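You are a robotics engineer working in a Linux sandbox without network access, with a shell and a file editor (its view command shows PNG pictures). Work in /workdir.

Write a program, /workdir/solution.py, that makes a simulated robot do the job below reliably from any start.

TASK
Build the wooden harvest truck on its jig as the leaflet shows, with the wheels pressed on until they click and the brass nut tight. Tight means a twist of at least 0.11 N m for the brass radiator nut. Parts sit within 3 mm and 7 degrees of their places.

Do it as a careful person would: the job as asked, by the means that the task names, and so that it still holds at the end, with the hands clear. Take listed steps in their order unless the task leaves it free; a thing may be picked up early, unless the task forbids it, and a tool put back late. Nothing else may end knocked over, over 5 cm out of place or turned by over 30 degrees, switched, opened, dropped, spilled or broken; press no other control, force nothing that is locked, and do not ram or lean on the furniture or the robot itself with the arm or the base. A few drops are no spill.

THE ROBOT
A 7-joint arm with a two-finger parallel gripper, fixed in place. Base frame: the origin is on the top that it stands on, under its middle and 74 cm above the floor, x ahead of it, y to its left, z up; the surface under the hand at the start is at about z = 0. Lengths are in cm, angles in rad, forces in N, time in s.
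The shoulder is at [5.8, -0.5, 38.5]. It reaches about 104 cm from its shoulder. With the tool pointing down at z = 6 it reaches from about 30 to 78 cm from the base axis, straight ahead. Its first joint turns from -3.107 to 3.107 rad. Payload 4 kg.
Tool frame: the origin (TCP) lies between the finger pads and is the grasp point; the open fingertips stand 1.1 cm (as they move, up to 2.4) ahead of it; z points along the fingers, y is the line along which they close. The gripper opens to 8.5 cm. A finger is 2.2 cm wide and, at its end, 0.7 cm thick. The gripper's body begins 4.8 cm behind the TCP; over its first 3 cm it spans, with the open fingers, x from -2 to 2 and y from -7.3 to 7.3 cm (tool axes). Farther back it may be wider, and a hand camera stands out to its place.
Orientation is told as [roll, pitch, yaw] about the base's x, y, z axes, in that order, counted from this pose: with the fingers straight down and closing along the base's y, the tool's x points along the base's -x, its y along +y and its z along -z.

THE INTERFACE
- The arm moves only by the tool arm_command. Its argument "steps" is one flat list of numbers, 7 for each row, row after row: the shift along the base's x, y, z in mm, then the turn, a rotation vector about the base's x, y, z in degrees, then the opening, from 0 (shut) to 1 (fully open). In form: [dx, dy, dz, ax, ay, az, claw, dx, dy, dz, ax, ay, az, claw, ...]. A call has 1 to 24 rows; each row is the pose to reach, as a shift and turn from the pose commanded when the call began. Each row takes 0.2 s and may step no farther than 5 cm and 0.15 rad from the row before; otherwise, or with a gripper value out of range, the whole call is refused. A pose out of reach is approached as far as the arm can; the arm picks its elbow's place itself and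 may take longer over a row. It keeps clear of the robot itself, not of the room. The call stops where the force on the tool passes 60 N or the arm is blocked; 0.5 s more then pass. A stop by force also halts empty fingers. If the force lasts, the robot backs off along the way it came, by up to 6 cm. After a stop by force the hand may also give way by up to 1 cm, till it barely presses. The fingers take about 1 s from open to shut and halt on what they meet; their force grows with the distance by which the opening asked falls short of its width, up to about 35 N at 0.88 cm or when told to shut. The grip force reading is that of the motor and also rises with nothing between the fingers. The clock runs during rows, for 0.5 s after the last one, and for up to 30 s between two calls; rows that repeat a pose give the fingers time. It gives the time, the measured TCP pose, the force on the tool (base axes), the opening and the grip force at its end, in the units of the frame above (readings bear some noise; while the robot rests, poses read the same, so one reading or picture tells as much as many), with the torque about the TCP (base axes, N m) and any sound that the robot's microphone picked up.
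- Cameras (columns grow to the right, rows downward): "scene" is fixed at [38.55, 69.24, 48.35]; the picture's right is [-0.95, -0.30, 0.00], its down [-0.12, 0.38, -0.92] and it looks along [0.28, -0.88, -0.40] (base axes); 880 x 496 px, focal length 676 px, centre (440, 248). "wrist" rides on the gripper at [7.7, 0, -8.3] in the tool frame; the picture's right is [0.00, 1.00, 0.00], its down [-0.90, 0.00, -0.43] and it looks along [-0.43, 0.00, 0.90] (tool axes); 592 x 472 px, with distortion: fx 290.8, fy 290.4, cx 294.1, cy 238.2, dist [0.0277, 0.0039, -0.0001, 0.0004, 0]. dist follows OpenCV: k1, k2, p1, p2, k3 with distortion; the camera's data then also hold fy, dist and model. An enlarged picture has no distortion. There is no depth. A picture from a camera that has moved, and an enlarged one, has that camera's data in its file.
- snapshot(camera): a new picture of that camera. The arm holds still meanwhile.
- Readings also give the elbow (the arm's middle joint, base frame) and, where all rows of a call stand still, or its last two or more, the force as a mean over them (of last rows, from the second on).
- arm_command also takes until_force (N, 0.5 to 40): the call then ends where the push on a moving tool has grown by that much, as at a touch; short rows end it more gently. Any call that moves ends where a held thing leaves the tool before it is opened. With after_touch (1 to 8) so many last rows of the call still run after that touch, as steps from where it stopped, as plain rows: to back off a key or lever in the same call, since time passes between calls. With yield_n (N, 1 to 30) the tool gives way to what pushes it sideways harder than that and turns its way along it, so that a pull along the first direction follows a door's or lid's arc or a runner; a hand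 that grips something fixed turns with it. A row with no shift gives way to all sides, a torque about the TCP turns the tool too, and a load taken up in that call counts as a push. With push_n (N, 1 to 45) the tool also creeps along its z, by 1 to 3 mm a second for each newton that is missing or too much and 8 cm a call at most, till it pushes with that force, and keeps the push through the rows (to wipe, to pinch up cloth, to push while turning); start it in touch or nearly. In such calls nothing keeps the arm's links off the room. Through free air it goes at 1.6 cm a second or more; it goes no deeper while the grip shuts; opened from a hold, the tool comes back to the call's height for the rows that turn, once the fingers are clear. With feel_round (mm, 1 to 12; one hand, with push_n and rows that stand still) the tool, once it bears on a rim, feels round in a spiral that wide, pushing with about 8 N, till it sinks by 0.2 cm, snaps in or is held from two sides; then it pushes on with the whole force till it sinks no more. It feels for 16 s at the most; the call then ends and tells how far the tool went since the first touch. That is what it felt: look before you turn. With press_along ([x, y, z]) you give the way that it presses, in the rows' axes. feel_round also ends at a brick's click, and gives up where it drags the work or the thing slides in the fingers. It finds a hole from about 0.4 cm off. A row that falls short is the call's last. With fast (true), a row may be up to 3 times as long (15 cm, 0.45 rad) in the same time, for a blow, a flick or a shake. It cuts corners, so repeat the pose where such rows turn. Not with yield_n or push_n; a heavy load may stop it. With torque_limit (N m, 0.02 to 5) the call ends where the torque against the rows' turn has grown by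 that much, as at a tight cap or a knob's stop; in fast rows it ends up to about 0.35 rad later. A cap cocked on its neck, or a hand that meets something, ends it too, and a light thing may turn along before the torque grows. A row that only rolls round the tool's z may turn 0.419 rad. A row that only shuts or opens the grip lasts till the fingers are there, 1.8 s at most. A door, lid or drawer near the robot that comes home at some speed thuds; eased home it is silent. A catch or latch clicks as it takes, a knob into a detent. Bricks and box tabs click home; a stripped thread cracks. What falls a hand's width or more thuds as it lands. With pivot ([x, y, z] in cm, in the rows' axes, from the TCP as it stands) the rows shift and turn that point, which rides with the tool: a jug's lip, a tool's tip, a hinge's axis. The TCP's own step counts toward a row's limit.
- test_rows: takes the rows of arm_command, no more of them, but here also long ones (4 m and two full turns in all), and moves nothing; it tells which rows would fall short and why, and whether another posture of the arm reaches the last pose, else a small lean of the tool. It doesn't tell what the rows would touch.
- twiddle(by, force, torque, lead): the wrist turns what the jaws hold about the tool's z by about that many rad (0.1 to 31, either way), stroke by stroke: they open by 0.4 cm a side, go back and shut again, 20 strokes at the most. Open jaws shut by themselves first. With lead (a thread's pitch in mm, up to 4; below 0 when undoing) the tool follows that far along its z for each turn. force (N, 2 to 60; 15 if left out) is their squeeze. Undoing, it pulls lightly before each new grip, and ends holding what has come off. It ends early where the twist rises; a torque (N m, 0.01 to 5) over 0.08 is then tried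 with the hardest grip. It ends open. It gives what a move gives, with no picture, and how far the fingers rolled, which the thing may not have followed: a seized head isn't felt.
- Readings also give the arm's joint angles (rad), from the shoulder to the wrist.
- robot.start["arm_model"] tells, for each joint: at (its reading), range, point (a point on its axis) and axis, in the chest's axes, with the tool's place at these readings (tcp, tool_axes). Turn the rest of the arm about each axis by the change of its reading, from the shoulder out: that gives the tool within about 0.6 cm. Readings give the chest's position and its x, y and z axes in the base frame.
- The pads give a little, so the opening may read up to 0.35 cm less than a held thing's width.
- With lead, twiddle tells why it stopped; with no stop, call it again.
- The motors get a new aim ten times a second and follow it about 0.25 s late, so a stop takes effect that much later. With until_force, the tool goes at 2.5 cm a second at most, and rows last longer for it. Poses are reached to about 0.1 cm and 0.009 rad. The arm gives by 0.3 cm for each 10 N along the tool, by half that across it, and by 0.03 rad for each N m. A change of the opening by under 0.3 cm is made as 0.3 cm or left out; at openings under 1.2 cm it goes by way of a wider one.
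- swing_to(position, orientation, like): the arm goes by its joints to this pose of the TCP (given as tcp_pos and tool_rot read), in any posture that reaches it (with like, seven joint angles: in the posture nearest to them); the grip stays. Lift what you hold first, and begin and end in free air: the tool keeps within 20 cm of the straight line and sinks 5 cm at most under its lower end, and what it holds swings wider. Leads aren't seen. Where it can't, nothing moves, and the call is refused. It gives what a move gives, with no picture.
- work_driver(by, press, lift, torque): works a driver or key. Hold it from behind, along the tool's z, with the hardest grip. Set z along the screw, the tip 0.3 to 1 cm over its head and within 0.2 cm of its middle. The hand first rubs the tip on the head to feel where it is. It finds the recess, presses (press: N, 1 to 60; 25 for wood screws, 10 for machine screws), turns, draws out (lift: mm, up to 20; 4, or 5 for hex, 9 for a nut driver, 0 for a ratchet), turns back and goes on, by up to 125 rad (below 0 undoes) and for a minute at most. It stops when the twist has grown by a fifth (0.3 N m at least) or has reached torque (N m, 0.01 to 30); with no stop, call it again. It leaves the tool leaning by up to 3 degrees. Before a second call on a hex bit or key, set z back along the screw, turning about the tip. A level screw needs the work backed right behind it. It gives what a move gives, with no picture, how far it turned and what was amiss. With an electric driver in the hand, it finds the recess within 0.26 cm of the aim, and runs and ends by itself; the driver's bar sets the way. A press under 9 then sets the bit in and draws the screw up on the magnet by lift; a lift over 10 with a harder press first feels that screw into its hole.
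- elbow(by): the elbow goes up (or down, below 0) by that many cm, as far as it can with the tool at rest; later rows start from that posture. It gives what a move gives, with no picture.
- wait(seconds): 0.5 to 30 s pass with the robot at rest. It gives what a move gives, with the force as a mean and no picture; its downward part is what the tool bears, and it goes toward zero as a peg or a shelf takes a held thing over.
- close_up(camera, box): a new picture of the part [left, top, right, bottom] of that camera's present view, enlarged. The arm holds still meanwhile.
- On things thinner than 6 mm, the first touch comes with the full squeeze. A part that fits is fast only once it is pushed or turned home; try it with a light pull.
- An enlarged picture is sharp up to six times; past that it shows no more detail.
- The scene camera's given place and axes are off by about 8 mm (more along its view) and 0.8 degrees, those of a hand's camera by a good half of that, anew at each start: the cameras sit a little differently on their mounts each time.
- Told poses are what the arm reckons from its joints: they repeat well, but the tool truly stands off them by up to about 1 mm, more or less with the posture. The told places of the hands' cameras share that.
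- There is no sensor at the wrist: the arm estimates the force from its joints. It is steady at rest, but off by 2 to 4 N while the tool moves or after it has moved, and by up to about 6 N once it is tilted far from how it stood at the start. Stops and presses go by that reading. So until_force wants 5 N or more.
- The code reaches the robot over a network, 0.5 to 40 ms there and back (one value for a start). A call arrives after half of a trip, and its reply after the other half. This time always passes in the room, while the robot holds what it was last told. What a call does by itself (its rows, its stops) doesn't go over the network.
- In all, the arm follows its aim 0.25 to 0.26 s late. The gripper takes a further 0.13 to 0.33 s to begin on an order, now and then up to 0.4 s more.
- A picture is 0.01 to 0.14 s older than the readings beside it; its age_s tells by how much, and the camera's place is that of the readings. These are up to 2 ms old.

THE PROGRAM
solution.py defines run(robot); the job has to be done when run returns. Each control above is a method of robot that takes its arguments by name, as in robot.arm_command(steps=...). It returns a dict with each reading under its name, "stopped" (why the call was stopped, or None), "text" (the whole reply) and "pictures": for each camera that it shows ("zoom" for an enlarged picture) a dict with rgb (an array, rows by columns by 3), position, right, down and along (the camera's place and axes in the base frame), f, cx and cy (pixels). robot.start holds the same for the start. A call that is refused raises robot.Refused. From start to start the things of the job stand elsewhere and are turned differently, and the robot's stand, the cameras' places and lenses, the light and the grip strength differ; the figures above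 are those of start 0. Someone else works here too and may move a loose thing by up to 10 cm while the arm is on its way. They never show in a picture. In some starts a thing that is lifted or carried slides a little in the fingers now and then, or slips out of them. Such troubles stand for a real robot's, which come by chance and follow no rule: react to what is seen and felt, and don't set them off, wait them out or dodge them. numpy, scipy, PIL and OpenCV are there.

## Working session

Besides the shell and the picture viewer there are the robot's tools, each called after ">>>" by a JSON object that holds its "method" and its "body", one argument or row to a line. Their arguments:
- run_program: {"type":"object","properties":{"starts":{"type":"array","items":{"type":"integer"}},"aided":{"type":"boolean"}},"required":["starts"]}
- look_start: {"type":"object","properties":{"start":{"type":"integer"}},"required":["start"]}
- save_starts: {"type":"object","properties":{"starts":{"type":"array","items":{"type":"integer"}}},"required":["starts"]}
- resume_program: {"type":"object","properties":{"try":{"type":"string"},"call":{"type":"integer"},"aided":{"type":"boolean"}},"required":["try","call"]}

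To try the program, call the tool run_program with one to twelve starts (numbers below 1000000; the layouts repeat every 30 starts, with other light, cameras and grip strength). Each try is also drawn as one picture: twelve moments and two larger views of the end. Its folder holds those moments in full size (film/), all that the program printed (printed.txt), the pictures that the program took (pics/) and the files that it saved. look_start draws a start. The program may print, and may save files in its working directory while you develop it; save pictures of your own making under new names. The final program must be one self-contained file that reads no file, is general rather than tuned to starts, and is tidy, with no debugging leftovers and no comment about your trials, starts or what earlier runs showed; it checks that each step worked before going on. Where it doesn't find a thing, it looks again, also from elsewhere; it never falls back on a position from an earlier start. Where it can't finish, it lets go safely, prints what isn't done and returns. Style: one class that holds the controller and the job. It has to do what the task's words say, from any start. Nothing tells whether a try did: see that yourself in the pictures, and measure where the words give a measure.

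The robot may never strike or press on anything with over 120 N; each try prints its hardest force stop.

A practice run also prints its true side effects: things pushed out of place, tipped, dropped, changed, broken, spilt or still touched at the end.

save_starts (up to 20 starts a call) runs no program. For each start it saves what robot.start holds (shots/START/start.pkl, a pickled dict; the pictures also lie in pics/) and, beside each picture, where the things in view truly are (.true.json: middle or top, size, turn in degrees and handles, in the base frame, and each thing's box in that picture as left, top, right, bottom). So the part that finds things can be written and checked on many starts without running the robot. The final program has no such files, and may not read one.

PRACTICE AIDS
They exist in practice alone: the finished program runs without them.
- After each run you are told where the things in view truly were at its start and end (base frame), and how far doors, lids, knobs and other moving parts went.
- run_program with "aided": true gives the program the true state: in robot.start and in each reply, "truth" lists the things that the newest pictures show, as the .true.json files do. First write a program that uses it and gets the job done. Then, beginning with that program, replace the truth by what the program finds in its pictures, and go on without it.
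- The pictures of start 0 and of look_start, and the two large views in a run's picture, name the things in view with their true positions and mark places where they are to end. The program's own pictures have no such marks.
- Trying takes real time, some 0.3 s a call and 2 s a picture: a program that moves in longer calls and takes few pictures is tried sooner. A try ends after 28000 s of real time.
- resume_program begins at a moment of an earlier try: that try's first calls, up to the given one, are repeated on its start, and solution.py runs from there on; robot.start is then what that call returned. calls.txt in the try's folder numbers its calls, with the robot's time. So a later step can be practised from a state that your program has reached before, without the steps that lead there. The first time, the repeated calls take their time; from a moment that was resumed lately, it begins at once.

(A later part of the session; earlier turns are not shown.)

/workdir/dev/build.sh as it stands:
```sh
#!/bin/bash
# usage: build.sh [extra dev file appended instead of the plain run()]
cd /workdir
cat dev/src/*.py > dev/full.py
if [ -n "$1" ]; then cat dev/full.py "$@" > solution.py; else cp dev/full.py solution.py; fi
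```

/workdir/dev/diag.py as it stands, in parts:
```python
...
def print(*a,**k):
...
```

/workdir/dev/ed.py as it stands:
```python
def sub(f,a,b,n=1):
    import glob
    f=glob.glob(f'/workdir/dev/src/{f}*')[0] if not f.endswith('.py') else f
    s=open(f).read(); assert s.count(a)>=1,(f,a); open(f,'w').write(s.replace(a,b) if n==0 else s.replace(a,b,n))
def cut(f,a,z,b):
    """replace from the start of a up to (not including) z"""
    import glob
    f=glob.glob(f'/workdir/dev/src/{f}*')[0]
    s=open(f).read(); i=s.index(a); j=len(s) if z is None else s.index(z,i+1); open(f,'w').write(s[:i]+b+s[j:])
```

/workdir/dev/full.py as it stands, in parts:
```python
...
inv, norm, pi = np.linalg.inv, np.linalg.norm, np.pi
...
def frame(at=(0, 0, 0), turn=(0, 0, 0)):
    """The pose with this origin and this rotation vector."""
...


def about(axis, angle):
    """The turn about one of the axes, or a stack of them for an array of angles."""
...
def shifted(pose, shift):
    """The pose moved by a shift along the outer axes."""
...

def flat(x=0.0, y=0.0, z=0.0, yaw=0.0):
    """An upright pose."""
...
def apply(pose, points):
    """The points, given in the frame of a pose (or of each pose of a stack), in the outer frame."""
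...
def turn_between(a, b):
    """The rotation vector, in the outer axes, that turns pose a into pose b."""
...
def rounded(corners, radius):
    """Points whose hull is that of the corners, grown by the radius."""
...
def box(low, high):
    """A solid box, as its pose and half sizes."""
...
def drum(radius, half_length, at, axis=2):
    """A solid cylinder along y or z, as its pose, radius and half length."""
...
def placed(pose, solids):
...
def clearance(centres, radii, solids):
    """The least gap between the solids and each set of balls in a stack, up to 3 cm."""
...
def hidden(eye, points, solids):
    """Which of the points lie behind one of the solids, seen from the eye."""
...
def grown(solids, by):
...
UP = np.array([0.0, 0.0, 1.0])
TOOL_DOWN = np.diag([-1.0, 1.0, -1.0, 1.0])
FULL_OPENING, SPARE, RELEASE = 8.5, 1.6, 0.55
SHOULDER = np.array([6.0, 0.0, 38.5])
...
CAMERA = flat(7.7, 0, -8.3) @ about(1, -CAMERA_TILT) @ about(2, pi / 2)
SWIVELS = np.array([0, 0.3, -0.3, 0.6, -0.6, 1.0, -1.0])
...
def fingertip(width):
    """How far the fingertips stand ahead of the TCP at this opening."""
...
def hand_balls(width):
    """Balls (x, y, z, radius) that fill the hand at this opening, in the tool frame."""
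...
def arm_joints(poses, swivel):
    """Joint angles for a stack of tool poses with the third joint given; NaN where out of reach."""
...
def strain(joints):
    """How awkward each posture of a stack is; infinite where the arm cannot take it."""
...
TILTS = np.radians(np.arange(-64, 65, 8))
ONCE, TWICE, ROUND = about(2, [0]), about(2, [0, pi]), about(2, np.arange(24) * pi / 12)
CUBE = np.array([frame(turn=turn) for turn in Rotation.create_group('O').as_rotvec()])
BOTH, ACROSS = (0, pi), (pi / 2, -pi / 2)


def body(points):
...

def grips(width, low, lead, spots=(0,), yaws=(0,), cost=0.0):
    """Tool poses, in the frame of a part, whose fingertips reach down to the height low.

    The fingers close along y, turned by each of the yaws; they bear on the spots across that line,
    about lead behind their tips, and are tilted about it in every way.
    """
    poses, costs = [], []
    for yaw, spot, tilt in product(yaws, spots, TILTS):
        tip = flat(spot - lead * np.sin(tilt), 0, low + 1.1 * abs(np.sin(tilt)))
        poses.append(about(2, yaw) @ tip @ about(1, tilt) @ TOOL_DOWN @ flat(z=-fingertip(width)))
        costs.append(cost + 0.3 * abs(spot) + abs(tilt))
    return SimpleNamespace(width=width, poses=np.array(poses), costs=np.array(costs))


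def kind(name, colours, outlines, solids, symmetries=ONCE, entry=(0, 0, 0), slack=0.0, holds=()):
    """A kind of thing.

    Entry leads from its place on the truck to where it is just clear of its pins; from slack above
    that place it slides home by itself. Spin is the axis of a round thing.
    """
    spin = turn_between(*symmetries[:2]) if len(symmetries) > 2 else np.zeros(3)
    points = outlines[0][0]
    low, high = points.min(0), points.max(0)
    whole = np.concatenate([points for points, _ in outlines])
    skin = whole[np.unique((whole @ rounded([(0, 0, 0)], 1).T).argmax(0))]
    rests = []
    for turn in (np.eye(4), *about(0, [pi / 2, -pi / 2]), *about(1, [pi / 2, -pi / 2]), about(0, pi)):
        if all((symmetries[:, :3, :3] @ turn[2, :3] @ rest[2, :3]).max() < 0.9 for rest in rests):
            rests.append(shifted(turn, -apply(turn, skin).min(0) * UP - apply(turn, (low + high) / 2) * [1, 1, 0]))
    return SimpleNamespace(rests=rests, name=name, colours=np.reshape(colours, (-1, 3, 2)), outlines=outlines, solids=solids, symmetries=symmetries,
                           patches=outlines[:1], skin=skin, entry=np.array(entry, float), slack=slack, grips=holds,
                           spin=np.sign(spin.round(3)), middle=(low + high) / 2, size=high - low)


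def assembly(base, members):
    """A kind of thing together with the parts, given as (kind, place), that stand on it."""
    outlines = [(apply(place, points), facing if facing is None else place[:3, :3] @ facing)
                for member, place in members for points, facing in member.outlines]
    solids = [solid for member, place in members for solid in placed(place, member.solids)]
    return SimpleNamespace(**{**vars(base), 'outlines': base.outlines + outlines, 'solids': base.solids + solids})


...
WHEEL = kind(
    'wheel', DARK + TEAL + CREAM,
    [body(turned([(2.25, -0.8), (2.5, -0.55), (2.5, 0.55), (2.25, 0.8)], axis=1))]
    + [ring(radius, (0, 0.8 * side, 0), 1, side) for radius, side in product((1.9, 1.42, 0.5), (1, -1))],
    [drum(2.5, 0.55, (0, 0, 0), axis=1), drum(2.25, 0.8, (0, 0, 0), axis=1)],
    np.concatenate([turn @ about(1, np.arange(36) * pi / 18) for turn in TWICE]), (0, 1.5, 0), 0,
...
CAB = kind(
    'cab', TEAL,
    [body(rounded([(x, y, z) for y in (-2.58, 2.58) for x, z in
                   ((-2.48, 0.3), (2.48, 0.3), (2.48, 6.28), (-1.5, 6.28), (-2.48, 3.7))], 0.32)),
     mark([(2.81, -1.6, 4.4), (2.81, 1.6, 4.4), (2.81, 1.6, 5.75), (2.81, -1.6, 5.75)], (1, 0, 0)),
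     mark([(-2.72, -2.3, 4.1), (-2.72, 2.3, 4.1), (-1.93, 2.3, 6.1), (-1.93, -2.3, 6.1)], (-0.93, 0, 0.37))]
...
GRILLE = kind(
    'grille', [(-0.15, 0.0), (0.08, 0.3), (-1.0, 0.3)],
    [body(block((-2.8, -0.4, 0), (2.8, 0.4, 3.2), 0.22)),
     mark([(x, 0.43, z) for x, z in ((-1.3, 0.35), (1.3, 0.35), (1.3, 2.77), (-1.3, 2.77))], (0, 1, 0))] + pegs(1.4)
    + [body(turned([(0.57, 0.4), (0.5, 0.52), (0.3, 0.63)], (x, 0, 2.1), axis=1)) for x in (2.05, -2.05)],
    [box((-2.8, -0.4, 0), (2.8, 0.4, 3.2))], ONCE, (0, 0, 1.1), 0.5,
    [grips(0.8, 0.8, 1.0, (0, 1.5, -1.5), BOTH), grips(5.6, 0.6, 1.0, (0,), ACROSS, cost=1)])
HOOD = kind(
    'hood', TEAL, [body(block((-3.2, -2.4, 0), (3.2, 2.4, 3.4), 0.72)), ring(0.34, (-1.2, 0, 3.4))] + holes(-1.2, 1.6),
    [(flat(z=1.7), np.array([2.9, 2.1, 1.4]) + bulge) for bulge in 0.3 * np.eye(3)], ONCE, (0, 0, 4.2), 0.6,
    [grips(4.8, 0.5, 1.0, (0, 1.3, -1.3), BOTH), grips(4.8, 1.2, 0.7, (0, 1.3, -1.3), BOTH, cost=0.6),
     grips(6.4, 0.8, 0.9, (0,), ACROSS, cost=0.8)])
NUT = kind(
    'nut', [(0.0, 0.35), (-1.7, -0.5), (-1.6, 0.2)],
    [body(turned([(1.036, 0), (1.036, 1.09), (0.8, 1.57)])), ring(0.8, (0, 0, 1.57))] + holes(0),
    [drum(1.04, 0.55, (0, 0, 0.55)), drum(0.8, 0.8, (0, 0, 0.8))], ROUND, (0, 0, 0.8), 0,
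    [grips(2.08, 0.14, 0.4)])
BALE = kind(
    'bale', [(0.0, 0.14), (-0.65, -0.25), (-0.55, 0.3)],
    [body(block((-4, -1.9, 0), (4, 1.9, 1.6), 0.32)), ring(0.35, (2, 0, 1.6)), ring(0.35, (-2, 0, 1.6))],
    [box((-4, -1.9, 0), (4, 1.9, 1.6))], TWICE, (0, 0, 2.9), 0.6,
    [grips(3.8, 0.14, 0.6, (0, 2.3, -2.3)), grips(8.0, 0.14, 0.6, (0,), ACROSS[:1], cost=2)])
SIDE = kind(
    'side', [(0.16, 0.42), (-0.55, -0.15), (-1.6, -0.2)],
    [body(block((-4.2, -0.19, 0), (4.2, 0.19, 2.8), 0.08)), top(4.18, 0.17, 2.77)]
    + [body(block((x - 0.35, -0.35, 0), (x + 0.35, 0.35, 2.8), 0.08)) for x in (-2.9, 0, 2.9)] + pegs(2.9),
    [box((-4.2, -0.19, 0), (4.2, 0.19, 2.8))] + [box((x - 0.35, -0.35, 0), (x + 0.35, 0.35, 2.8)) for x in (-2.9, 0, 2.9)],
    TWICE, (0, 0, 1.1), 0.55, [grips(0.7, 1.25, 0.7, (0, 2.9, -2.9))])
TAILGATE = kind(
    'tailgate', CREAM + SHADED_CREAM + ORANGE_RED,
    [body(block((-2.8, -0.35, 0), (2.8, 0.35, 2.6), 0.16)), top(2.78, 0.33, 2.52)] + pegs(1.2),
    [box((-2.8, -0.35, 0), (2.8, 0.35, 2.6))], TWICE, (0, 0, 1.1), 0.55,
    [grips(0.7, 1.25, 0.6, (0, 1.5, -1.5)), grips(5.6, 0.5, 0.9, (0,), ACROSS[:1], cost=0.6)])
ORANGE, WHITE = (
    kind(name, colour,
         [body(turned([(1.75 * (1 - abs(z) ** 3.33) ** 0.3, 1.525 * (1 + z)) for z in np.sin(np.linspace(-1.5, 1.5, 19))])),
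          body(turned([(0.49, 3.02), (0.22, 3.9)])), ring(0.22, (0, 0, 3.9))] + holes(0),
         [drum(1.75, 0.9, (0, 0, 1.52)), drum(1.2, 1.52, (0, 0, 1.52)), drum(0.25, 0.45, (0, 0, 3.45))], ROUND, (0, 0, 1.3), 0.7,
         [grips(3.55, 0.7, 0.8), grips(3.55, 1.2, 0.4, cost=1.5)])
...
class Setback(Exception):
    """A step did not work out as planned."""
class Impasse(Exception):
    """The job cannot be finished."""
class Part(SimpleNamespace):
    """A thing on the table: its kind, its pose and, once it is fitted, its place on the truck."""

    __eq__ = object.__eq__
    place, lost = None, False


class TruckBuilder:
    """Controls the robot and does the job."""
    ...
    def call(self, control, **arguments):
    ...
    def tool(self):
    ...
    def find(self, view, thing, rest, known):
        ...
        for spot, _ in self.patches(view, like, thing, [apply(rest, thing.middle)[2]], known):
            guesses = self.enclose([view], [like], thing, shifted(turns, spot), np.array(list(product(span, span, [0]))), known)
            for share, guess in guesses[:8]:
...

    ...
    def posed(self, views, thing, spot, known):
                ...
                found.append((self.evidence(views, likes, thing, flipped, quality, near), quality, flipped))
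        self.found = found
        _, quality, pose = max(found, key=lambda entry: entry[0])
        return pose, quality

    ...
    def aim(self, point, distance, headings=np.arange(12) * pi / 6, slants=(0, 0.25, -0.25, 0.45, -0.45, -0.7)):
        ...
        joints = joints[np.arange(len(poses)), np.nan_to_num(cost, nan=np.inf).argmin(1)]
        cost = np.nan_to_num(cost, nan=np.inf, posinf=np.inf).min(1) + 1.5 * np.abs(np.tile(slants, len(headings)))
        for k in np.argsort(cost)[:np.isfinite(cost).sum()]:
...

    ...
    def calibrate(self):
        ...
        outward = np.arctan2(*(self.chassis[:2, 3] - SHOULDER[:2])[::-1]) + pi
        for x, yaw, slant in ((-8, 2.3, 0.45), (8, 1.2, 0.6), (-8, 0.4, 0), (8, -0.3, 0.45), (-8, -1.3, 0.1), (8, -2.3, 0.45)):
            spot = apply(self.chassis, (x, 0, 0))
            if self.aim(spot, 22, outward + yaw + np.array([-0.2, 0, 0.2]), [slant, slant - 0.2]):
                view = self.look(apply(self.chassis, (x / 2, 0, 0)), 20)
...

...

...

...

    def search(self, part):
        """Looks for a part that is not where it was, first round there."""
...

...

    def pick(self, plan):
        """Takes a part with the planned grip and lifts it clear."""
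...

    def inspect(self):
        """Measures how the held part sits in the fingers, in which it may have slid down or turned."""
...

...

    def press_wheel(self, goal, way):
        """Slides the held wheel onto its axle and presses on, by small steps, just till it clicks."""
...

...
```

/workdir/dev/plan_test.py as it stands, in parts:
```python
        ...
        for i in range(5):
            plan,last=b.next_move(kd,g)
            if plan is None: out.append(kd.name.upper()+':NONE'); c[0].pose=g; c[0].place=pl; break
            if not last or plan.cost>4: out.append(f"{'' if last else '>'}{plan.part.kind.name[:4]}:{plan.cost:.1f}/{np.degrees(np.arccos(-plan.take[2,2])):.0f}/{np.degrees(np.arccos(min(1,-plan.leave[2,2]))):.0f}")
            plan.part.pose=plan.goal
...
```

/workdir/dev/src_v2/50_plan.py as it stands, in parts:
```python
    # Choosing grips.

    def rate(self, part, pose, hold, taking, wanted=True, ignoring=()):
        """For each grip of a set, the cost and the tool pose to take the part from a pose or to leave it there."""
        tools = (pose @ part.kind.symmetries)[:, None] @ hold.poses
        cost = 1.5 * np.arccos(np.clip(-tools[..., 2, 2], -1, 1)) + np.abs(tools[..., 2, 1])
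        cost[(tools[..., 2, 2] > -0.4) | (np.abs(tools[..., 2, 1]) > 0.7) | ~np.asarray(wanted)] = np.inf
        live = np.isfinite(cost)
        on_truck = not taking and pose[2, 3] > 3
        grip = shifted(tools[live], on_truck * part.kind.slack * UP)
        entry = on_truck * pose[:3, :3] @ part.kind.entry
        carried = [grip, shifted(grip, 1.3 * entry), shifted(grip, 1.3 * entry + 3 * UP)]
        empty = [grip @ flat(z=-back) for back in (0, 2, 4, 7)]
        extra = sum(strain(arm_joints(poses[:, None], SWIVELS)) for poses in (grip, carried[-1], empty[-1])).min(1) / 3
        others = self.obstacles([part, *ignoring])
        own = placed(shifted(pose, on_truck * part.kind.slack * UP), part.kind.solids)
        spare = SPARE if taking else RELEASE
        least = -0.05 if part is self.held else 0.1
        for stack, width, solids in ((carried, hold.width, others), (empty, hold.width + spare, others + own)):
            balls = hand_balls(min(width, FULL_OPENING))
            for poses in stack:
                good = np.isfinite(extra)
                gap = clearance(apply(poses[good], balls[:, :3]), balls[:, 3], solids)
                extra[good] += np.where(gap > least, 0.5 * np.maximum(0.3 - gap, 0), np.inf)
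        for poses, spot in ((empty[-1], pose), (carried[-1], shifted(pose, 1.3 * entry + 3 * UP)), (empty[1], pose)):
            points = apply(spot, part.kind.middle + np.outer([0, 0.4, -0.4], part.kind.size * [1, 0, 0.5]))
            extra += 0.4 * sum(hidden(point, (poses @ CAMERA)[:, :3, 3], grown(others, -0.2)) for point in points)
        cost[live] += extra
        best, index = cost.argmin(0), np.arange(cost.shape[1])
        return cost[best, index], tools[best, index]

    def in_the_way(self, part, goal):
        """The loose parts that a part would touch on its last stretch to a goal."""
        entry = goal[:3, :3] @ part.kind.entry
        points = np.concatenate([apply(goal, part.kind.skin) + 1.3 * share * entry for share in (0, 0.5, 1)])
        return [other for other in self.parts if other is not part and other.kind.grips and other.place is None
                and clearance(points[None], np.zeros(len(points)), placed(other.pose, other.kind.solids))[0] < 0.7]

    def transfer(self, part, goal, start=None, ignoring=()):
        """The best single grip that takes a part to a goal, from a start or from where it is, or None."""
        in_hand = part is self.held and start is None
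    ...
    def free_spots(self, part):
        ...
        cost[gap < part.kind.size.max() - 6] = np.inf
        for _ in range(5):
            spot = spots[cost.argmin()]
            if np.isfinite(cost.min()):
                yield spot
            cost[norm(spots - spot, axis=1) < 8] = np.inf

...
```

```bash
cd /workdir && python - <<'E'
import sys; sys.path.insert(0,'/workdir/dev')
from ed import *
cut('20',"def grips(","def assembly(",'''def grips(width, low, lead, spots=(0,), yaws=(0,), cost=0.0):
    """Grips from above, as (tool pose in the frame of a part, width, cost), that reach down to the height low.

    The fingers close along y, turned by each of the yaws; they bear on the spots across that line,
    about lead behind their tips, and are tilted about it in every way.
    """
    return [(about(2, yaw) @ flat(spot - lead * np.sin(tilt), 0, low + 1.1 * abs(np.sin(tilt))) @ about(1, tilt)
             @ TOOL_DOWN @ flat(z=-fingertip(width)), width, cost + 0.3 * abs(spot) + abs(tilt))
            for yaw, spot, tilt in product(yaws, spots, TILTS)]


def makeshift_grips(hull, skin, axes):
    """Grips from every side that close along the y of these axes, for a part that has fallen over."""
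    hull, skin = apply(inv(axes), hull), apply(inv(axes), skin)
    low, high = hull.min(0), hull.max(0)
    faces = [hull[np.abs(hull[:, 1] - end[1]) < 0.011] for end in (low, high)]
    first, last = np.max([face.min(0) for face in faces], 0), np.min([face.max(0) for face in faces], 0)
    face = np.array(list(product(np.linspace(first[0], last[0], 15), [0], np.linspace(first[2], last[2], 15))))
    width, found = high[1] - low[1], []
    for tilt in np.arange(24) * pi / 12 if width < FULL_OPENING - 0.4 else ():
        hand = flat(*(low + high) / 2) @ about(1, tilt)
        x, _, z = apply(inv(hand), face).T
        floors = [(hand[axis, :3] * side, apply(inv(hand), skin)) for axis, side in product((0, 2), (1, -1))]
        for aside in np.linspace(x.min() - 0.7, x.max() + 0.7, 9)[1:-1] if np.ptp(x) > 3 else np.linspace(x.min() - 0.8, x.max() + 0.8, 7):
            near = z[np.abs(x - aside) < 0.9].min()
            depths = [near + bite for bite in (0.5, 1.0, 1.8)]
            depths += [((points @ down).max() - 0.12 - aside * down[0] - 1.1 * abs(down[0])) / down[2] for down, points in floors if down[2] > 0.4]
            for depth in depths:
                bite = np.minimum(1.1 - np.abs(x - aside), depth - z)
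                if bite.max() > 0.2 and depth - near < 3.5:
                    lever = np.hypot(x[bite > 0].mean(), z[bite > 0].mean())
                    cost = MAKESHIFT + 4 * max(0.7 - bite.max(), 0) + 0.4 * lever
                    found += [(axes @ hand @ flat(aside, 0, depth - fingertip(width), yaw), width, cost) for yaw in BOTH]
    return found


def kind(name, colours, outlines, solids, symmetries=ONCE, entry=(0, 0, 0), slack=0.0, holds=()):
    """A kind of thing; its first outline is its main body.

    Entry leads from its place on the truck to where it is just clear of its pins; from slack above
    that place it slides home by itself. Spin is the axis of a round thing, and the rests are the
    ways in which it can lie on the table.
    """
    spin = np.sign(turn_between(*symmetries[:2]).round(3)) * (len(symmetries) > 2) if len(symmetries) > 1 else np.zeros(3)
    hull, whole = outlines[0][0], np.concatenate([points for points, _ in outlines])
    skin = whole[np.unique((whole @ rounded([(0, 0, 0)], 1).T).argmax(0))]
    middle, rests = (hull.min(0) + hull.max(0)) / 2, []
    for turn in (np.eye(4), *about(0, [pi / 2, -pi / 2]), *about(1, [pi / 2, -pi / 2]), about(0, pi)):
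        if all((symmetries[:, :3, :3] @ turn[2, :3] @ rest[2, :3]).max() < 0.9 for rest in rests):
            rests.append(shifted(turn, -apply(turn, skin).min(0) * UP - apply(turn, middle) * [1, 1, 0]))
    holds = sum(holds, [])
    for axes in (about(2, pi / 2), np.eye(4), about(0, pi / 2))[:1 if spin.any() else 3] if holds else ():
        holds += makeshift_grips(hull, skin, axes)
    return SimpleNamespace(
        name=name, colours=np.reshape(colours, (-1, 3, 2)), outlines=outlines, patches=outlines[:1], solids=solids,
        skin=skin, middle=middle, size=np.ptp(hull, axis=0), symmetries=symmetries, spin=spin, rests=rests,
        entry=np.array(entry, float), slack=slack, grips=[np.array(column) for column in zip(*holds)])


''')
sub('20',"BOTH, ACROSS = (0, pi), (pi / 2, -pi / 2)\n","BOTH, ACROSS = (0, pi), (pi / 2, -pi / 2)\nMAKESHIFT = 3.0\n")
sub('20',"""def grips(width""",'''def peg_solids(spacing):
    return [drum(0.3, 0.55, (x, 0, -0.55)) for x in (spacing, -spacing)]


def grips(width''')
sub('20',"[box((-2.8, -0.4, 0), (2.8, 0.4, 3.2))], ONCE","[box((-2.8, -0.4, 0), (2.8, 0.4, 3.2))] + peg_solids(1.4), ONCE")
sub('20',"[box((-2.8, -0.35, 0), (2.8, 0.35, 2.6))], TWICE","[box((-2.8, -0.35, 0), (2.8, 0.35, 2.6))] + peg_solids(1.2), TWICE")
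sub('20',"for x in (-2.9, 0, 2.9)],\n    TWICE","for x in (-2.9, 0, 2.9)]\n    + peg_solids(2.9), TWICE")
E
dev/build.sh; python - <<'E'
import time; t=time.time()
exec(open('/workdir/dev/full.py').read())
print(time.time()-t)
for k in (WHEEL,CAB,GRILLE,HOOD,NUT,BALE,SIDE,TAILGATE,ORANGE):
    p,w,c=k.grips; print(k.name,len(p),{round(x,2):int((w==x).sum()) for x in np.unique(w)},k.spin,[round(apply(r,k.outlines[0][0])[:,2].min(),2) for r in k.rests])
E
```

```text
1.215738296508789
wheel 1476 {np.float64(5.0): 1476} [0. 1. 0.] [np.float64(0.0), np.float64(0.0)]
cab 3398 {np.float64(5.6): 1156, np.float64(5.8): 1174, np.float64(6.62): 1068} [0. 0. 0.] [np.float64(0.0), np.float64(0.01), np.float64(0.01), np.float64(0.01), np.float64(0.0), np.float64(0.0)]
grille 3872 {np.float64(0.8): 1272, np.float64(3.2): 1268, np.float64(5.6): 1332} [0. 0. 0.] [np.float64(1.1), np.float64(0.0), np.float64(0.23), np.float64(0.0), np.float64(0.0), np.float64(0.0)]
hood 3886 {np.float64(3.4): 1080, np.float64(4.8): 1472, np.float64(6.4): 1334} [0. 0. 0.] [np.float64(0.0), np.float64(0.0), np.float64(0.0), np.float64(0.0), np.float64(0.0), np.float64(0.0)]
nut 1385 {np.float64(2.07): 1368, np.float64(2.08): 17} [0. 0. 1.] [np.float64(0.0), np.float64(0.0), np.float64(0.0)]
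bale 3884 {np.float64(1.6): 1172, np.float64(3.8): 1335, np.float64(8.0): 1377} [0. 0. 0.] [np.float64(0.0), np.float64(0.0), np.float64(0.0), np.float64(0.0)]
side 2381 {np.float64(0.38): 1166, np.float64(0.7): 51, np.float64(2.8): 1164} [0. 0. 0.] [np.float64(1.1), np.float64(0.16), np.float64(0.0), np.float64(0.0)]
tailgate 3876 {np.float64(0.7): 1287, np.float64(2.6): 1236, np.float64(5.6): 1353} [0. 0. 0.] [np.float64(1.1), np.float64(0.0), np.float64(0.0), np.float64(0.0)]
orange pumpkin 1518 {np.float64(3.5): 1484, np.float64(3.55): 34} [0. 0. 1.] [np.float64(0.0), np.float64(0.0), np.float64(0.85)]
```

```bash
cd /workdir && python - <<'E'
import sys; sys.path.insert(0,'/workdir/dev')
from ed import *
sub('20',"MAKESHIFT = 3.0","MAKESHIFT, TABLE_SLACK = 4.0, 0.35")
sub('20',"    place, lost = None, False\n","    place, lost, fast = None, False, False\n")
sub('20','"""A thing on the table: its kind, its pose and, once it is fitted, its place on the truck."""','"""A thing on the table: its kind, its pose and, once it is fitted, its place on the truck.\n\n    A wheel that has clicked and a nut that is tight are fast.\n    """')
sub('45',"""        for _ in range(5):
            peak = np.unravel_index(cover.argmax(), cover.shape)
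            if cover[peak] > 0.06:
                yield grid[peak], cover[peak]
""","""        for _ in range(5 * len(heights)):
            peak = np.unravel_index(cover.argmax(), cover.shape)
            if cover[peak] > 0.06:
                yield grid[peak] + heights[np.argmax(covers, 0)[peak]] * UP, cover[peak]
""")
sub('45',"shifted(turns, spot), np.array","shifted(turns, spot * [1, 1, 0]), np.array")
sub('45',"        self.found = found\n","")
sub('45',"1.5 * np.abs(np.tile(slants, len(headings)))","1.5 * np.abs(np.tile(slants, len(headings)) - slants[0])")
sub('45',"[slant, slant - 0.2]):","[slant, slant + 0.2]):")
sub('45',"((-8, 2.3, 0.45), (8, 1.2, 0.6), (-8, 0.4, 0), (8, -0.3, 0.45), (-8, -1.3, 0.1), (8, -2.3, 0.45))","((-8, 2.3, 0.25), (8, 1.2, 0.4), (-8, 0.4, -0.1), (8, -0.3, 0.25), (-8, -1.3, -0.1), (8, -2.3, 0.25))")
cut('47',"    def search(",None,'''    def loose(self):
        """The parts that are not on the truck yet."""
        return [part for part in self.parts if part.kind.grips and part.place is None]

    def search(self, part):
        """Looks for a part that is not where it was, first round there."""
        self.open(FULL_OPENING)
        thing, last, tried = part.kind, part.pose[:3, 3] * [1, 1, 0], np.zeros((0, 3))
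        for view in self.viewpoints([last]):
            known = self.cover()
            patches = list(self.patches(view, self.likeness(view, thing, known), thing, (1, 2.5, 5.5), grown(known, 0.2)))
            for _ in range(min(len(patches), 2)):
                tries = [(norm((tried - spot)[:, :2], axis=1) < 4).sum() for spot, _ in patches]
                k = np.argmax([plain / (8 + norm(spot - last)) / 3 ** count for (spot, plain), count in zip(patches, tries)])
                tried = np.r_[tried, [patches[k][0]]]
                self.study(patches[k][0], part, 0.4 * tries[k])
                if not part.lost:
                    return
        raise Impasse(f'the {thing.name} was not found')

    def study(self, spot, sought, turn):
        """Looks closely at a spot from several sides, for a lost part and for any others that it has disturbed."""
        outward = np.arctan2(*(spot - SHOULDER)[1::-1]) + turn + np.array([-0.3, 0, 0.3])
        views = [self.look(spot, 10 + 1.2 * sought.kind.size.max()) for heading in (-2.2, -0.8, 0.8, 2.2)
                 if self.aim(spot, 21, outward + heading, (0.5, 0.3, 0.7, 0.1, 0.9))]
        nearby = [part for part in self.loose() if part is not sought and norm(part.pose[:3, 3] - spot) < 12]
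        for part in nearby:
            middle, cover = apply(part.pose, [part.kind.middle]), self.cover(part)
            if sum(self.in_sight(view, middle, cover)[0] for view in views) > 1:
                pose, quality = self.fit(views, part.kind, part.pose, ON_TABLE, solids=cover)
                part.pose, part.lost = (pose, False) if quality > 0.55 else (part.pose, True)
        for part in [sought] + nearby:
            if part.lost and len(views) > 1:
                pose, quality = self.posed(views, part.kind, spot, self.cover())
                if quality > 0.6:
                    part.pose, part.lost = self.untwisted(part.kind, pose), False

    def untwisted(self, thing, pose):
        """The pose of a round thing, turned about its axis so that its x lies level or along the truck."""
        axis = pose[:3, :3] @ thing.spin
        level = np.cross(UP, axis) if abs(axis[2]) < 0.98 else self.chassis[:3, 0]
        return pose @ frame(turn=thing.spin * np.arctan2(np.cross(pose[:3, 0], level) @ axis, pose[:3, 0] @ level))

''')
open('/workdir/dev/src/50_plan.py','w').write('''    # Choosing grips.

    def rate(self, part, pose, grips, wanted, taking=False, fitting=False, ignoring=()):
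        """The cost of each wanted grip for taking a part from a pose, or leaving it there, and the part's way round for it."""
        thing, (holds, widths, costs) = part.kind, grips
        ways = pose @ thing.symmetries
        slants, rolls = (ways[:, 2, :3] @ holds[:, :3, axis].T for axis in (2, 1))
        live = wanted & (slants < -0.4) & (np.abs(rolls) < 0.7)
        if thing.spin.any():
            live[np.arange(len(ways)) % 3 > 0] &= costs < MAKESHIFT
        if fitting and thing is NUT:
            live &= (slants < -0.997) & (norm(holds[:, :2, 3], axis=1) < 0.2)
        cost = np.where(live, 1.5 * np.arccos(np.clip(-slants, -1, 1)) + np.abs(rolls), np.inf)
        slack = 0 if taking else thing.slack * (not self.engaged(part, pose)) if fitting else TABLE_SLACK
        lift = 1.3 * fitting * pose[:3, :3] @ thing.entry
        others = self.obstacles([part, *ignoring])
        own = placed(shifted(pose, slack * UP), thing.solids)
        for width in np.unique(widths[live.any(0)]):
            way, hold = np.nonzero(live & (widths == width))
            tools = shifted(ways[way] @ holds[hold], slack * UP)
            carried = [tools, shifted(tools, lift), shifted(tools, lift + 3 * UP)]
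            empty = [tools @ flat(z=-back) for back in (0, 2, 4, 7)]
            shut, opened = hand_balls(width), hand_balls(min(width + (SPARE if taking else RELEASE), FULL_OPENING))
            extra = np.zeros(len(tools))
            for stack, balls, solids in ((carried, shut, others), (empty, opened, others + own)):
                for poses in stack:
                    good = np.isfinite(extra)
                    gap = clearance(apply(poses[good], balls[:, :3]), balls[:, 3], solids)
                    extra[good] += np.where(gap > (-0.05 if part is self.held else 0.1), 0.5 * np.maximum(0.3 - gap, 0), np.inf)
            good = np.isfinite(extra)
            extra[good] += sum(strain(arm_joints(poses[good, None], SWIVELS)) for poses in (tools, carried[-1], empty[-1])).min(1) / 3
            good = np.isfinite(extra)
            for poses, spot in ((empty[-1], pose), (carried[-1], shifted(pose, lift + 3 * UP)), (empty[1], pose)) if good.any() else ():
                points = apply(spot, thing.middle + np.outer([0, 0.4, -0.4], thing.size * [1, 0, 0.5]))
                extra[good] += 0.4 * sum(hidden(point, (poses[good] @ CAMERA)[:, :3, 3], grown(others, -0.2)) for point in points)
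            cost[way, hold] += extra
        return cost.min(0), ways[cost.argmin(0)]

    @staticmethod
    def misses(thing, pose, goal):
        """How far each point of a part is from where it is at a goal, in the goal's axes."""
        return min(apply(pose - goal @ thing.symmetries, thing.skin) @ goal[:3, :3], key=lambda miss: np.abs(miss).max())

    def engaged(self, part, goal):
        """Whether a part is on the pins of a goal, if not all the way."""
        pose, depth = self.tool() @ self.in_hand if part is self.held else part.pose, norm(part.kind.entry)
        miss = self.misses(part.kind, pose, goal)
        return norm(np.cross(miss, part.kind.entry / depth), axis=1).max() < 0.7 and np.abs(miss @ part.kind.entry / depth).mean() < depth - 0.2

    def in_the_way(self, thing, goal):
        """The loose parts that a thing would touch on its last stretch to a goal."""
        entry = goal[:3, :3] @ thing.entry
        points = np.concatenate([apply(goal, np.r_[thing.skin, [thing.middle]]) + 1.3 * share * entry for share in (0, 0.5, 1)])
        return [other for other in self.loose() if other is not self.held and not other.lost
                and clearance(points[None], np.zeros(len(points)), placed(other.pose, other.kind.solids))[0] < 0.7]

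    def transfers(self, part, goals, limit, **options):
        """For each goal the best single grip, of a cost below the limit, that takes a part there; or None."""
        if part is self.held:
            grips, take_cost, starts = (inv(self.in_hand)[None], np.array([self.width]), np.zeros(1)), np.zeros(1), [part.pose]
        else:
            grips = part.kind.grips
            take_cost, starts = self.rate(part, part.pose, grips, grips[2] < limit, taking=True, ignoring=options.get('ignoring', ()))
        for goal in goals:
            cost, ends = self.rate(part, goal, grips, np.isfinite(take_cost), **options)
            cost += take_cost + grips[2]
            k = cost.argmin()
            yield SimpleNamespace(part=part, cost=cost[k], width=grips[1][k], take=starts[k] @ grips[0][k], goal=ends[k],
                                  fitting=options.get('fitting', False)) if np.isfinite(cost[k]) else None

    def free_spots(self, part):
        """The handiest places on the table where a part can be put down and taken up again."""
        spots = apply(self.chassis, list(product(np.arange(-39, 40, 3), np.arange(-15, 22, 3), [-DECK_HEIGHT])))
        solids = self.obstacles([part], table=False) + placed(self.chassis, [box((-13, -7, -4), (13, 7, 5))])
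        gap = sum(clearance(spots[:, None] + UP, np.array([radius]), solids) for radius in (3, 6))
        cost = np.abs(norm(spots[:, :2] - SHOULDER[:2], axis=1) - 46) / 8 + norm(spots - part.pose[:3, 3], axis=1) / 30 - gap
        cost[gap < part.kind.size.max() - 6] = np.inf
        for _ in range(4):
            spot = spots[cost.argmin()]
            if np.isfinite(cost.min()):
                yield spot
            cost[norm(spots - spot, axis=1) < 8] = np.inf

    def detour(self, part, limit, goal=None):
        """The first of the fewest moves that take a part to a goal by way of free spots, or just to a free spot; or None."""
        thing = part.kind
        rests = [rest for rest in thing.rests[:1 if limit == MAKESHIFT else None] if apply(rest, thing.outlines[0][0])[:, 2].min() < 0.2]
        stages = [flat(*spot, yaw) @ rest for spot, rest in product(self.free_spots(part), rests)
                  for yaw in np.arange(0, 2 * pi / (np.abs(thing.symmetries[:, :3, :3] @ rest[2, :3] - rest[2, :3]).max(1) < 0.01).sum(), pi / 4)]
        plans = list(self.transfers(part, stages, limit))
        firsts = np.array([plan.cost + apply(plan.goal, thing.middle)[2] / 2 if plan else np.inf for plan in plans])
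        if np.isinf(firsts).all():
            return None
        if goal is None:
            return plans[firsts.argmin()]
        allowed = thing.grips[2] < limit
        onward = self.rate(part, goal, thing.grips, allowed, fitting=True)[0]
        for _ in range(3):
            values = np.array([(self.rate(part, stage, thing.grips, np.isfinite(onward), taking=True)[0] + onward + thing.grips[2]).min()
                               for stage in stages])
            if np.isfinite(firsts + values).any():
                return plans[(firsts + values).argmin()]
            onward = np.min([onward] + [self.rate(part, stages[k], thing.grips, allowed)[0] + values[k]
                                        for k in np.argsort(values)[:min(np.isfinite(values).sum(), 24)]], 0)
        return None

    def put_aside(self, part):
        return self.detour(part, MAKESHIFT) or self.detour(part, np.inf)

    def next_move(self, thing, goal):
        """The next move toward getting a part of a kind to a goal, or None."""
        blocking = self.in_the_way(thing, goal)
        if self.held and (self.held.kind is not thing or blocking):
            return self.put_aside(self.held)
        parts = [self.held] if self.held else [part for part in blocking if part.kind is thing][:1]
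        parts = parts or [part for part in self.loose() if part.kind is thing and not part.lost]
        for other in blocking:
            if other not in parts:
                return self.put_aside(other)
        for limit in (MAKESHIFT, np.inf):
            plans = [plan for part in parts for plan in self.transfers(part, [goal], limit, fitting=True) if plan]
            if plans:
                return min(plans, key=lambda plan: plan.cost)
            for part in parts:
                plan = not self.engaged(part, goal) and self.detour(part, limit, goal)
                if plan:
                    return plan
        if self.held:
            return self.put_aside(self.held)
        neighbours = sorted((other for other in self.loose() if other not in parts and not other.lost),
                            key=lambda other: min(norm((other.pose - pose)[:3, 3]) for pose in (goal, parts[0].pose)))
        return next(filter(None, map(self.put_aside, neighbours[:3])), None)

''')
cut('60',"    def pick(","    def inspect(",'''    def grasp(self, plan):
        """Closes the fingers on a part with the planned grip."""
        part, thing = plan.part, plan.part.kind
        grip = inv(part.pose) @ plan.take
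        self.open(plan.width + SPARE)
        self.travel(plan.take @ flat(z=-7))
        for back in (2.5, 0):
            guesses = [shifted(part.pose, (x, y, 0)) for x, y in product((0, -0.4, 0.4) if back else (0,), repeat=2)]
            pose, quality = self.refit([self.close_look(thing, part.pose)], thing, guesses, ON_TABLE, solids=self.cover(part))
            if quality < 0.55:
                part.lost = True
                raise Setback(f'the {thing.name} is not where it was')
            part.pose = pose
            self.move(pose @ grip @ flat(z=-back), 0.4 + back, until_force=8)
        self.open(0)
        if abs(self.opening() - plan.width) > 0.4 or self.opening() < 0.15:
            self.open(plan.width + SPARE)
            part.lost = True
            raise Setback(f'the {thing.name} was not gripped')
        self.held, self.width, self.leant = part, max(plan.width, self.opening()), self.lean()
        self.gripped = self.in_hand = shifted(inv(grip), (inv(self.tool()) @ part.pose - inv(grip))[:3, 3] * [1, 0, 1])

    def lift(self):
        self.move(shifted(self.aimed, 1.5 * UP), 0.3)
        self.move(self.above(self.aimed))
        self.inspect()

''')
cut('60',"    def press_wheel(",None,'''    def lower(self, goal, slack, force=6):
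        """Lowers the held part toward a goal, as far as the fingers have room."""
        balls = hand_balls(self.width + RELEASE)
        stops = shifted(np.tile(goal @ inv(self.in_hand), (8, 1, 1)), np.outer(np.linspace(-0.1, slack, 8), UP))
        self.push(stops[np.minimum(clearance(apply(stops, balls[:, :3]), balls[:, 3], self.obstacles()), 0.1).argmax()], force)

    def press_wheel(self, goal):
        """Slides the held wheel onto its axle and presses on, by small steps, just till it clicks."""
        home, at_rest = goal @ inv(self.in_hand), np.array(self.now['wrist_force'])
        way = -goal[:3, :3] @ WHEEL.entry / norm(WHEEL.entry)
        for depth in np.arange(max((self.aimed - home)[:3, 3] @ way, -0.2), 0.45, 0.06):
            stopped = self.feel(shifted(home, depth * way), 0.1, until_force=8)
            self.held.fast = 'snap' in self.now['text']
            if self.held.fast or stopped or (at_rest - self.now['wrist_force']) @ way > 11:
                break
        return self.held.fast

    def screw_nut(self, goal):
        """Sets the held nut on its thread and turns it until it is tight."""
        height = (self.tool() @ self.in_hand - goal)[2, 3]
        self.feel(shifted(goal @ inv(self.in_hand), min(THREAD - 0.3, height - 0.1) * UP), 0.04, until_force=6)
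        if (self.tool() @ self.in_hand - goal)[2, 3] > THREAD + 0.15:
            return False
        for _ in range(5):
            stopped = self.call('twiddle', by=30, force=15, torque=0.16, lead=1.0)
            self.aimed, self.claw = self.tool(), self.opening() / FULL_OPENING
            self.held.fast = 'torque asked for' in str(stopped)
            if stopped:
                break
            self.feel(shifted(self.aimed, ((goal - self.aimed)[2, 3] + fingertip(self.width) + 0.5) * UP))
        return True

    def set_on_pins(self, goal):
        """Lowers the held part onto its pins, feeling for them if it misses; tells whether it is on them."""
        thing = self.held.kind
        self.lower(goal, thing.slack, 12 if self.engaged(self.held, goal) else 6)
        self.inspect()
        if not self.engaged(self.held, goal):
            self.call('arm_command', steps=[0] * 21, push_n=7, feel_round=4, press_along=[0, 0, -1])
            self.aimed = self.tool()
            self.inspect()
        return self.engaged(self.held, goal)

    def insert(self, goal):
        """Carries the held part to its place on the truck, seats it, lets go and checks it."""
        part, thing, place = self.held, self.held.kind, inv(self.chassis) @ goal
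        offset = goal[:3, :3] @ thing.entry * (1 + 0.35 / norm(thing.entry))
        seat = self.press_wheel if thing is WHEEL else self.screw_nut if thing is NUT else self.set_on_pins
        if self.engaged(part, goal):
            seat(goal)
        else:
            self.travel(self.above(shifted(goal @ inv(self.in_hand), offset)))
            for _ in range(4):
                seen = self.line_up(place, offset)
                if seat(seen):
                    break
                self.move(shifted(seen @ inv(self.in_hand), offset), 0.3)
            else:
                raise Setback(f'the {thing.name} does not go in')
        self.let_go(goal)
        view = self.look()
        seen = self.truck_in(view) @ place
        guesses = [shifted(seen, height * UP) for height in np.arange(0, thing.slack + 0.3, 0.3)]
        pose, quality = self.refit([view], thing, guesses, SEATED, reach=0.25, solids=self.cover(part))
        if quality < 0.45 or not self.is_home(part, pose, seen):
            part.lost = True
            raise Setback(f'the {thing.name} is not seen in its place')

    def is_home(self, part, pose, goal):
        """Whether a part at a pose is done with."""
        return np.abs(self.misses(part.kind, pose, goal)).max() < 0.25 and (part.fast or part.kind not in (WHEEL, NUT))

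    def put_down(self, goal):
        """Sets the held part on the table."""
        self.travel(self.above(goal @ inv(self.in_hand)))
        self.inspect()
        self.move(shifted(goal @ inv(self.in_hand), 0.8 * UP), 1.0, until_force=8)
        self.lower(goal, TABLE_SLACK)
        self.let_go(goal)

    def let_go(self, pose):
        self.open(self.width + RELEASE)
        self.held.pose, self.held = pose, None
        self.move(self.aimed @ flat(z=-7), 0.7)

    # The job.

    def recover(self, goal):
        """Gets back into free air after a setback, and takes note if the part has left the hand."""
        self.call('wait', seconds=1)
        part = self.held
        if part and (abs(self.opening() - self.width) > 0.45 or self.opening() < 0.15):
            part.pose, part.lost, self.held = self.tool() @ self.in_hand, True, None
        elif part and self.engaged(part, goal):
            part.lost = True
            self.let_go(self.tool() @ self.in_hand)
        if not self.held and self.room(np.array([self.now['joint angles']]))[0] < 2:
            self.feel(self.aimed @ flat(z=-4), 1.0, until_force=10)
        self.feel(self.above(self.aimed), 1.0, until_force=10)

    def install(self, thing, place):
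        """Gets a part of a kind to its place on the truck."""
        part = None
        for _ in range(20):
            goal = self.chassis @ place
            spare = [other for other in self.loose() if other.kind is thing]
            try:
                if part and part.lost:
                    self.search(part)
                elif all(other.lost for other in spare):
                    self.search(spare[0])
                for other in spare:
                    if other is not self.held and not other.lost and self.is_home(other, other.pose, goal):
                        other.place = inv(self.chassis) @ min(goal @ thing.symmetries, key=lambda way: norm(way - other.pose))
                        return
                plan = self.next_move(thing, goal)
                if not plan:
                    break
                part = plan.part
                if part is not self.held:
                    self.grasp(plan)
                    if not self.engaged(part, goal):
                        self.lift()
                elif plan.fitting:
                    self.insert(plan.goal)
                else:
                    self.put_down(plan.goal)
            except Setback as setback:
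                print(setback)
                self.recover(goal)
        raise Impasse(f'the {thing.name} could not be fitted')

    def build(self):
        self.take_stock()
        for thing, place in STEPS:
            try:
                self.install(thing, place)
            except Impasse as impasse:
                print('IMPASSE', impasse)
                if self.held:
                    return
        self.feel(shifted(self.aimed, 10 * UP))


def run(robot):
    TruckBuilder(robot).build()
''')
sub('20',"""    __eq__ = object.__eq__
""","""    __eq__ = object.__eq__
""")
s=open('/workdir/dev/plan_test.py').read()
s=s.replace("plan,last=b.next_move(kd,g)\n","plan=b.next_move(kd,g); last=plan and plan.fitting\n").replace("-plan.leave[2,2]","-(plan.goal@inv(plan.part.pose)@plan.take)[2,2]")
open('/workdir/dev/plan_test.py','w').write(s)
E
grep -n "kind not in\|kind in" dev/src/*.py; dev/build.sh; export OMP_NUM_THREADS=1 OPENBLAS_NUM_THREADS=1; (python dev/plan_test.py "range(0,10)" > /tmp/a.txt 2>&1 &  python dev/plan_test.py "range(10,20)" > /tmp/b.txt 2>&1; wait; cat /tmp/a.txt /tmp/b.txt)
```

```text
dev/src/50_plan.py:75:        for spot in self.free_spots(part) if part.kind not in (WHEEL, GRILLE, SIDE, TAILGATE) else ():
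Traceback (most recent call last):
  File "/workdir/dev/plan_test.py", line 17, in <module>
    plan,last=b.next_move(kd,g)
              ~~~~~~~~~~~^^^^^^
  File "<string>", line 1089, in next_move
  File "<string>", line 1089, in <genexpr>
  File "<string>", line 1044, in transfer
  File "<string>", line 999, in rate
AttributeError: 'numpy.ndarray' object has no attribute 'poses'
Traceback (most recent call last):
  File "/workdir/dev/plan_test.py", line 17, in <module>
    plan,last=b.next_move(kd,g)
              ~~~~~~~~~~~^^^^^^
  File "<string>", line 1088, in next_move
  File "<string>", line 1072, in detour
  File "<string>", line 1044, in transfer
  File "<string>", line 999, in rate
AttributeError: 'numpy.ndarray' object has no attribute 'poses'Traceback (most recent call last):
  File "<stdin>", line 4, in <module>
  File "/workdir/dev/ed.py", line 4, in sub
    s=open(f).read(); assert s.count(a)>=1,(f,a); open(f,'w').write(s.replace(a,b) if n==0 else s.replace(a,b,n))
                             ^^^^^^^^^^^^^
AssertionError: ('/workdir/dev/src/20_parts.py', '    place, lost = None, False\n')
```

```bash
ls -t /tmp/bash_jobs.*/ | head -3; d=$(ls -td /tmp/bash_jobs.*/*/ | sed -n 2p); ls -la $d; grep -ln "place, lost" /workdir/dev/src/*.py
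```

```text
23913c9f3cbd
total 104
drwxr-xr-x  7 agent agent  4096 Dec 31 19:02 .
drwxr-xr-x 22 root  root   4096 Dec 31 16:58 ..
drwxr-xr-x  5 agent agent  4096 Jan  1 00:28 dev
drwxr-xr-x  2 agent agent  4096 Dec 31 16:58 pics
drwxr-xr-x 45 agent agent  4096 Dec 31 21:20 runs
drwxr-xr-x 22 agent agent  4096 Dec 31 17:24 shots
-rw-r--r--  1 agent agent 73389 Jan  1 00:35 solution.py
drwxr-xr-x  3 agent agent  4096 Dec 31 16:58 start0
/workdir/dev/src/30_arm.py
```

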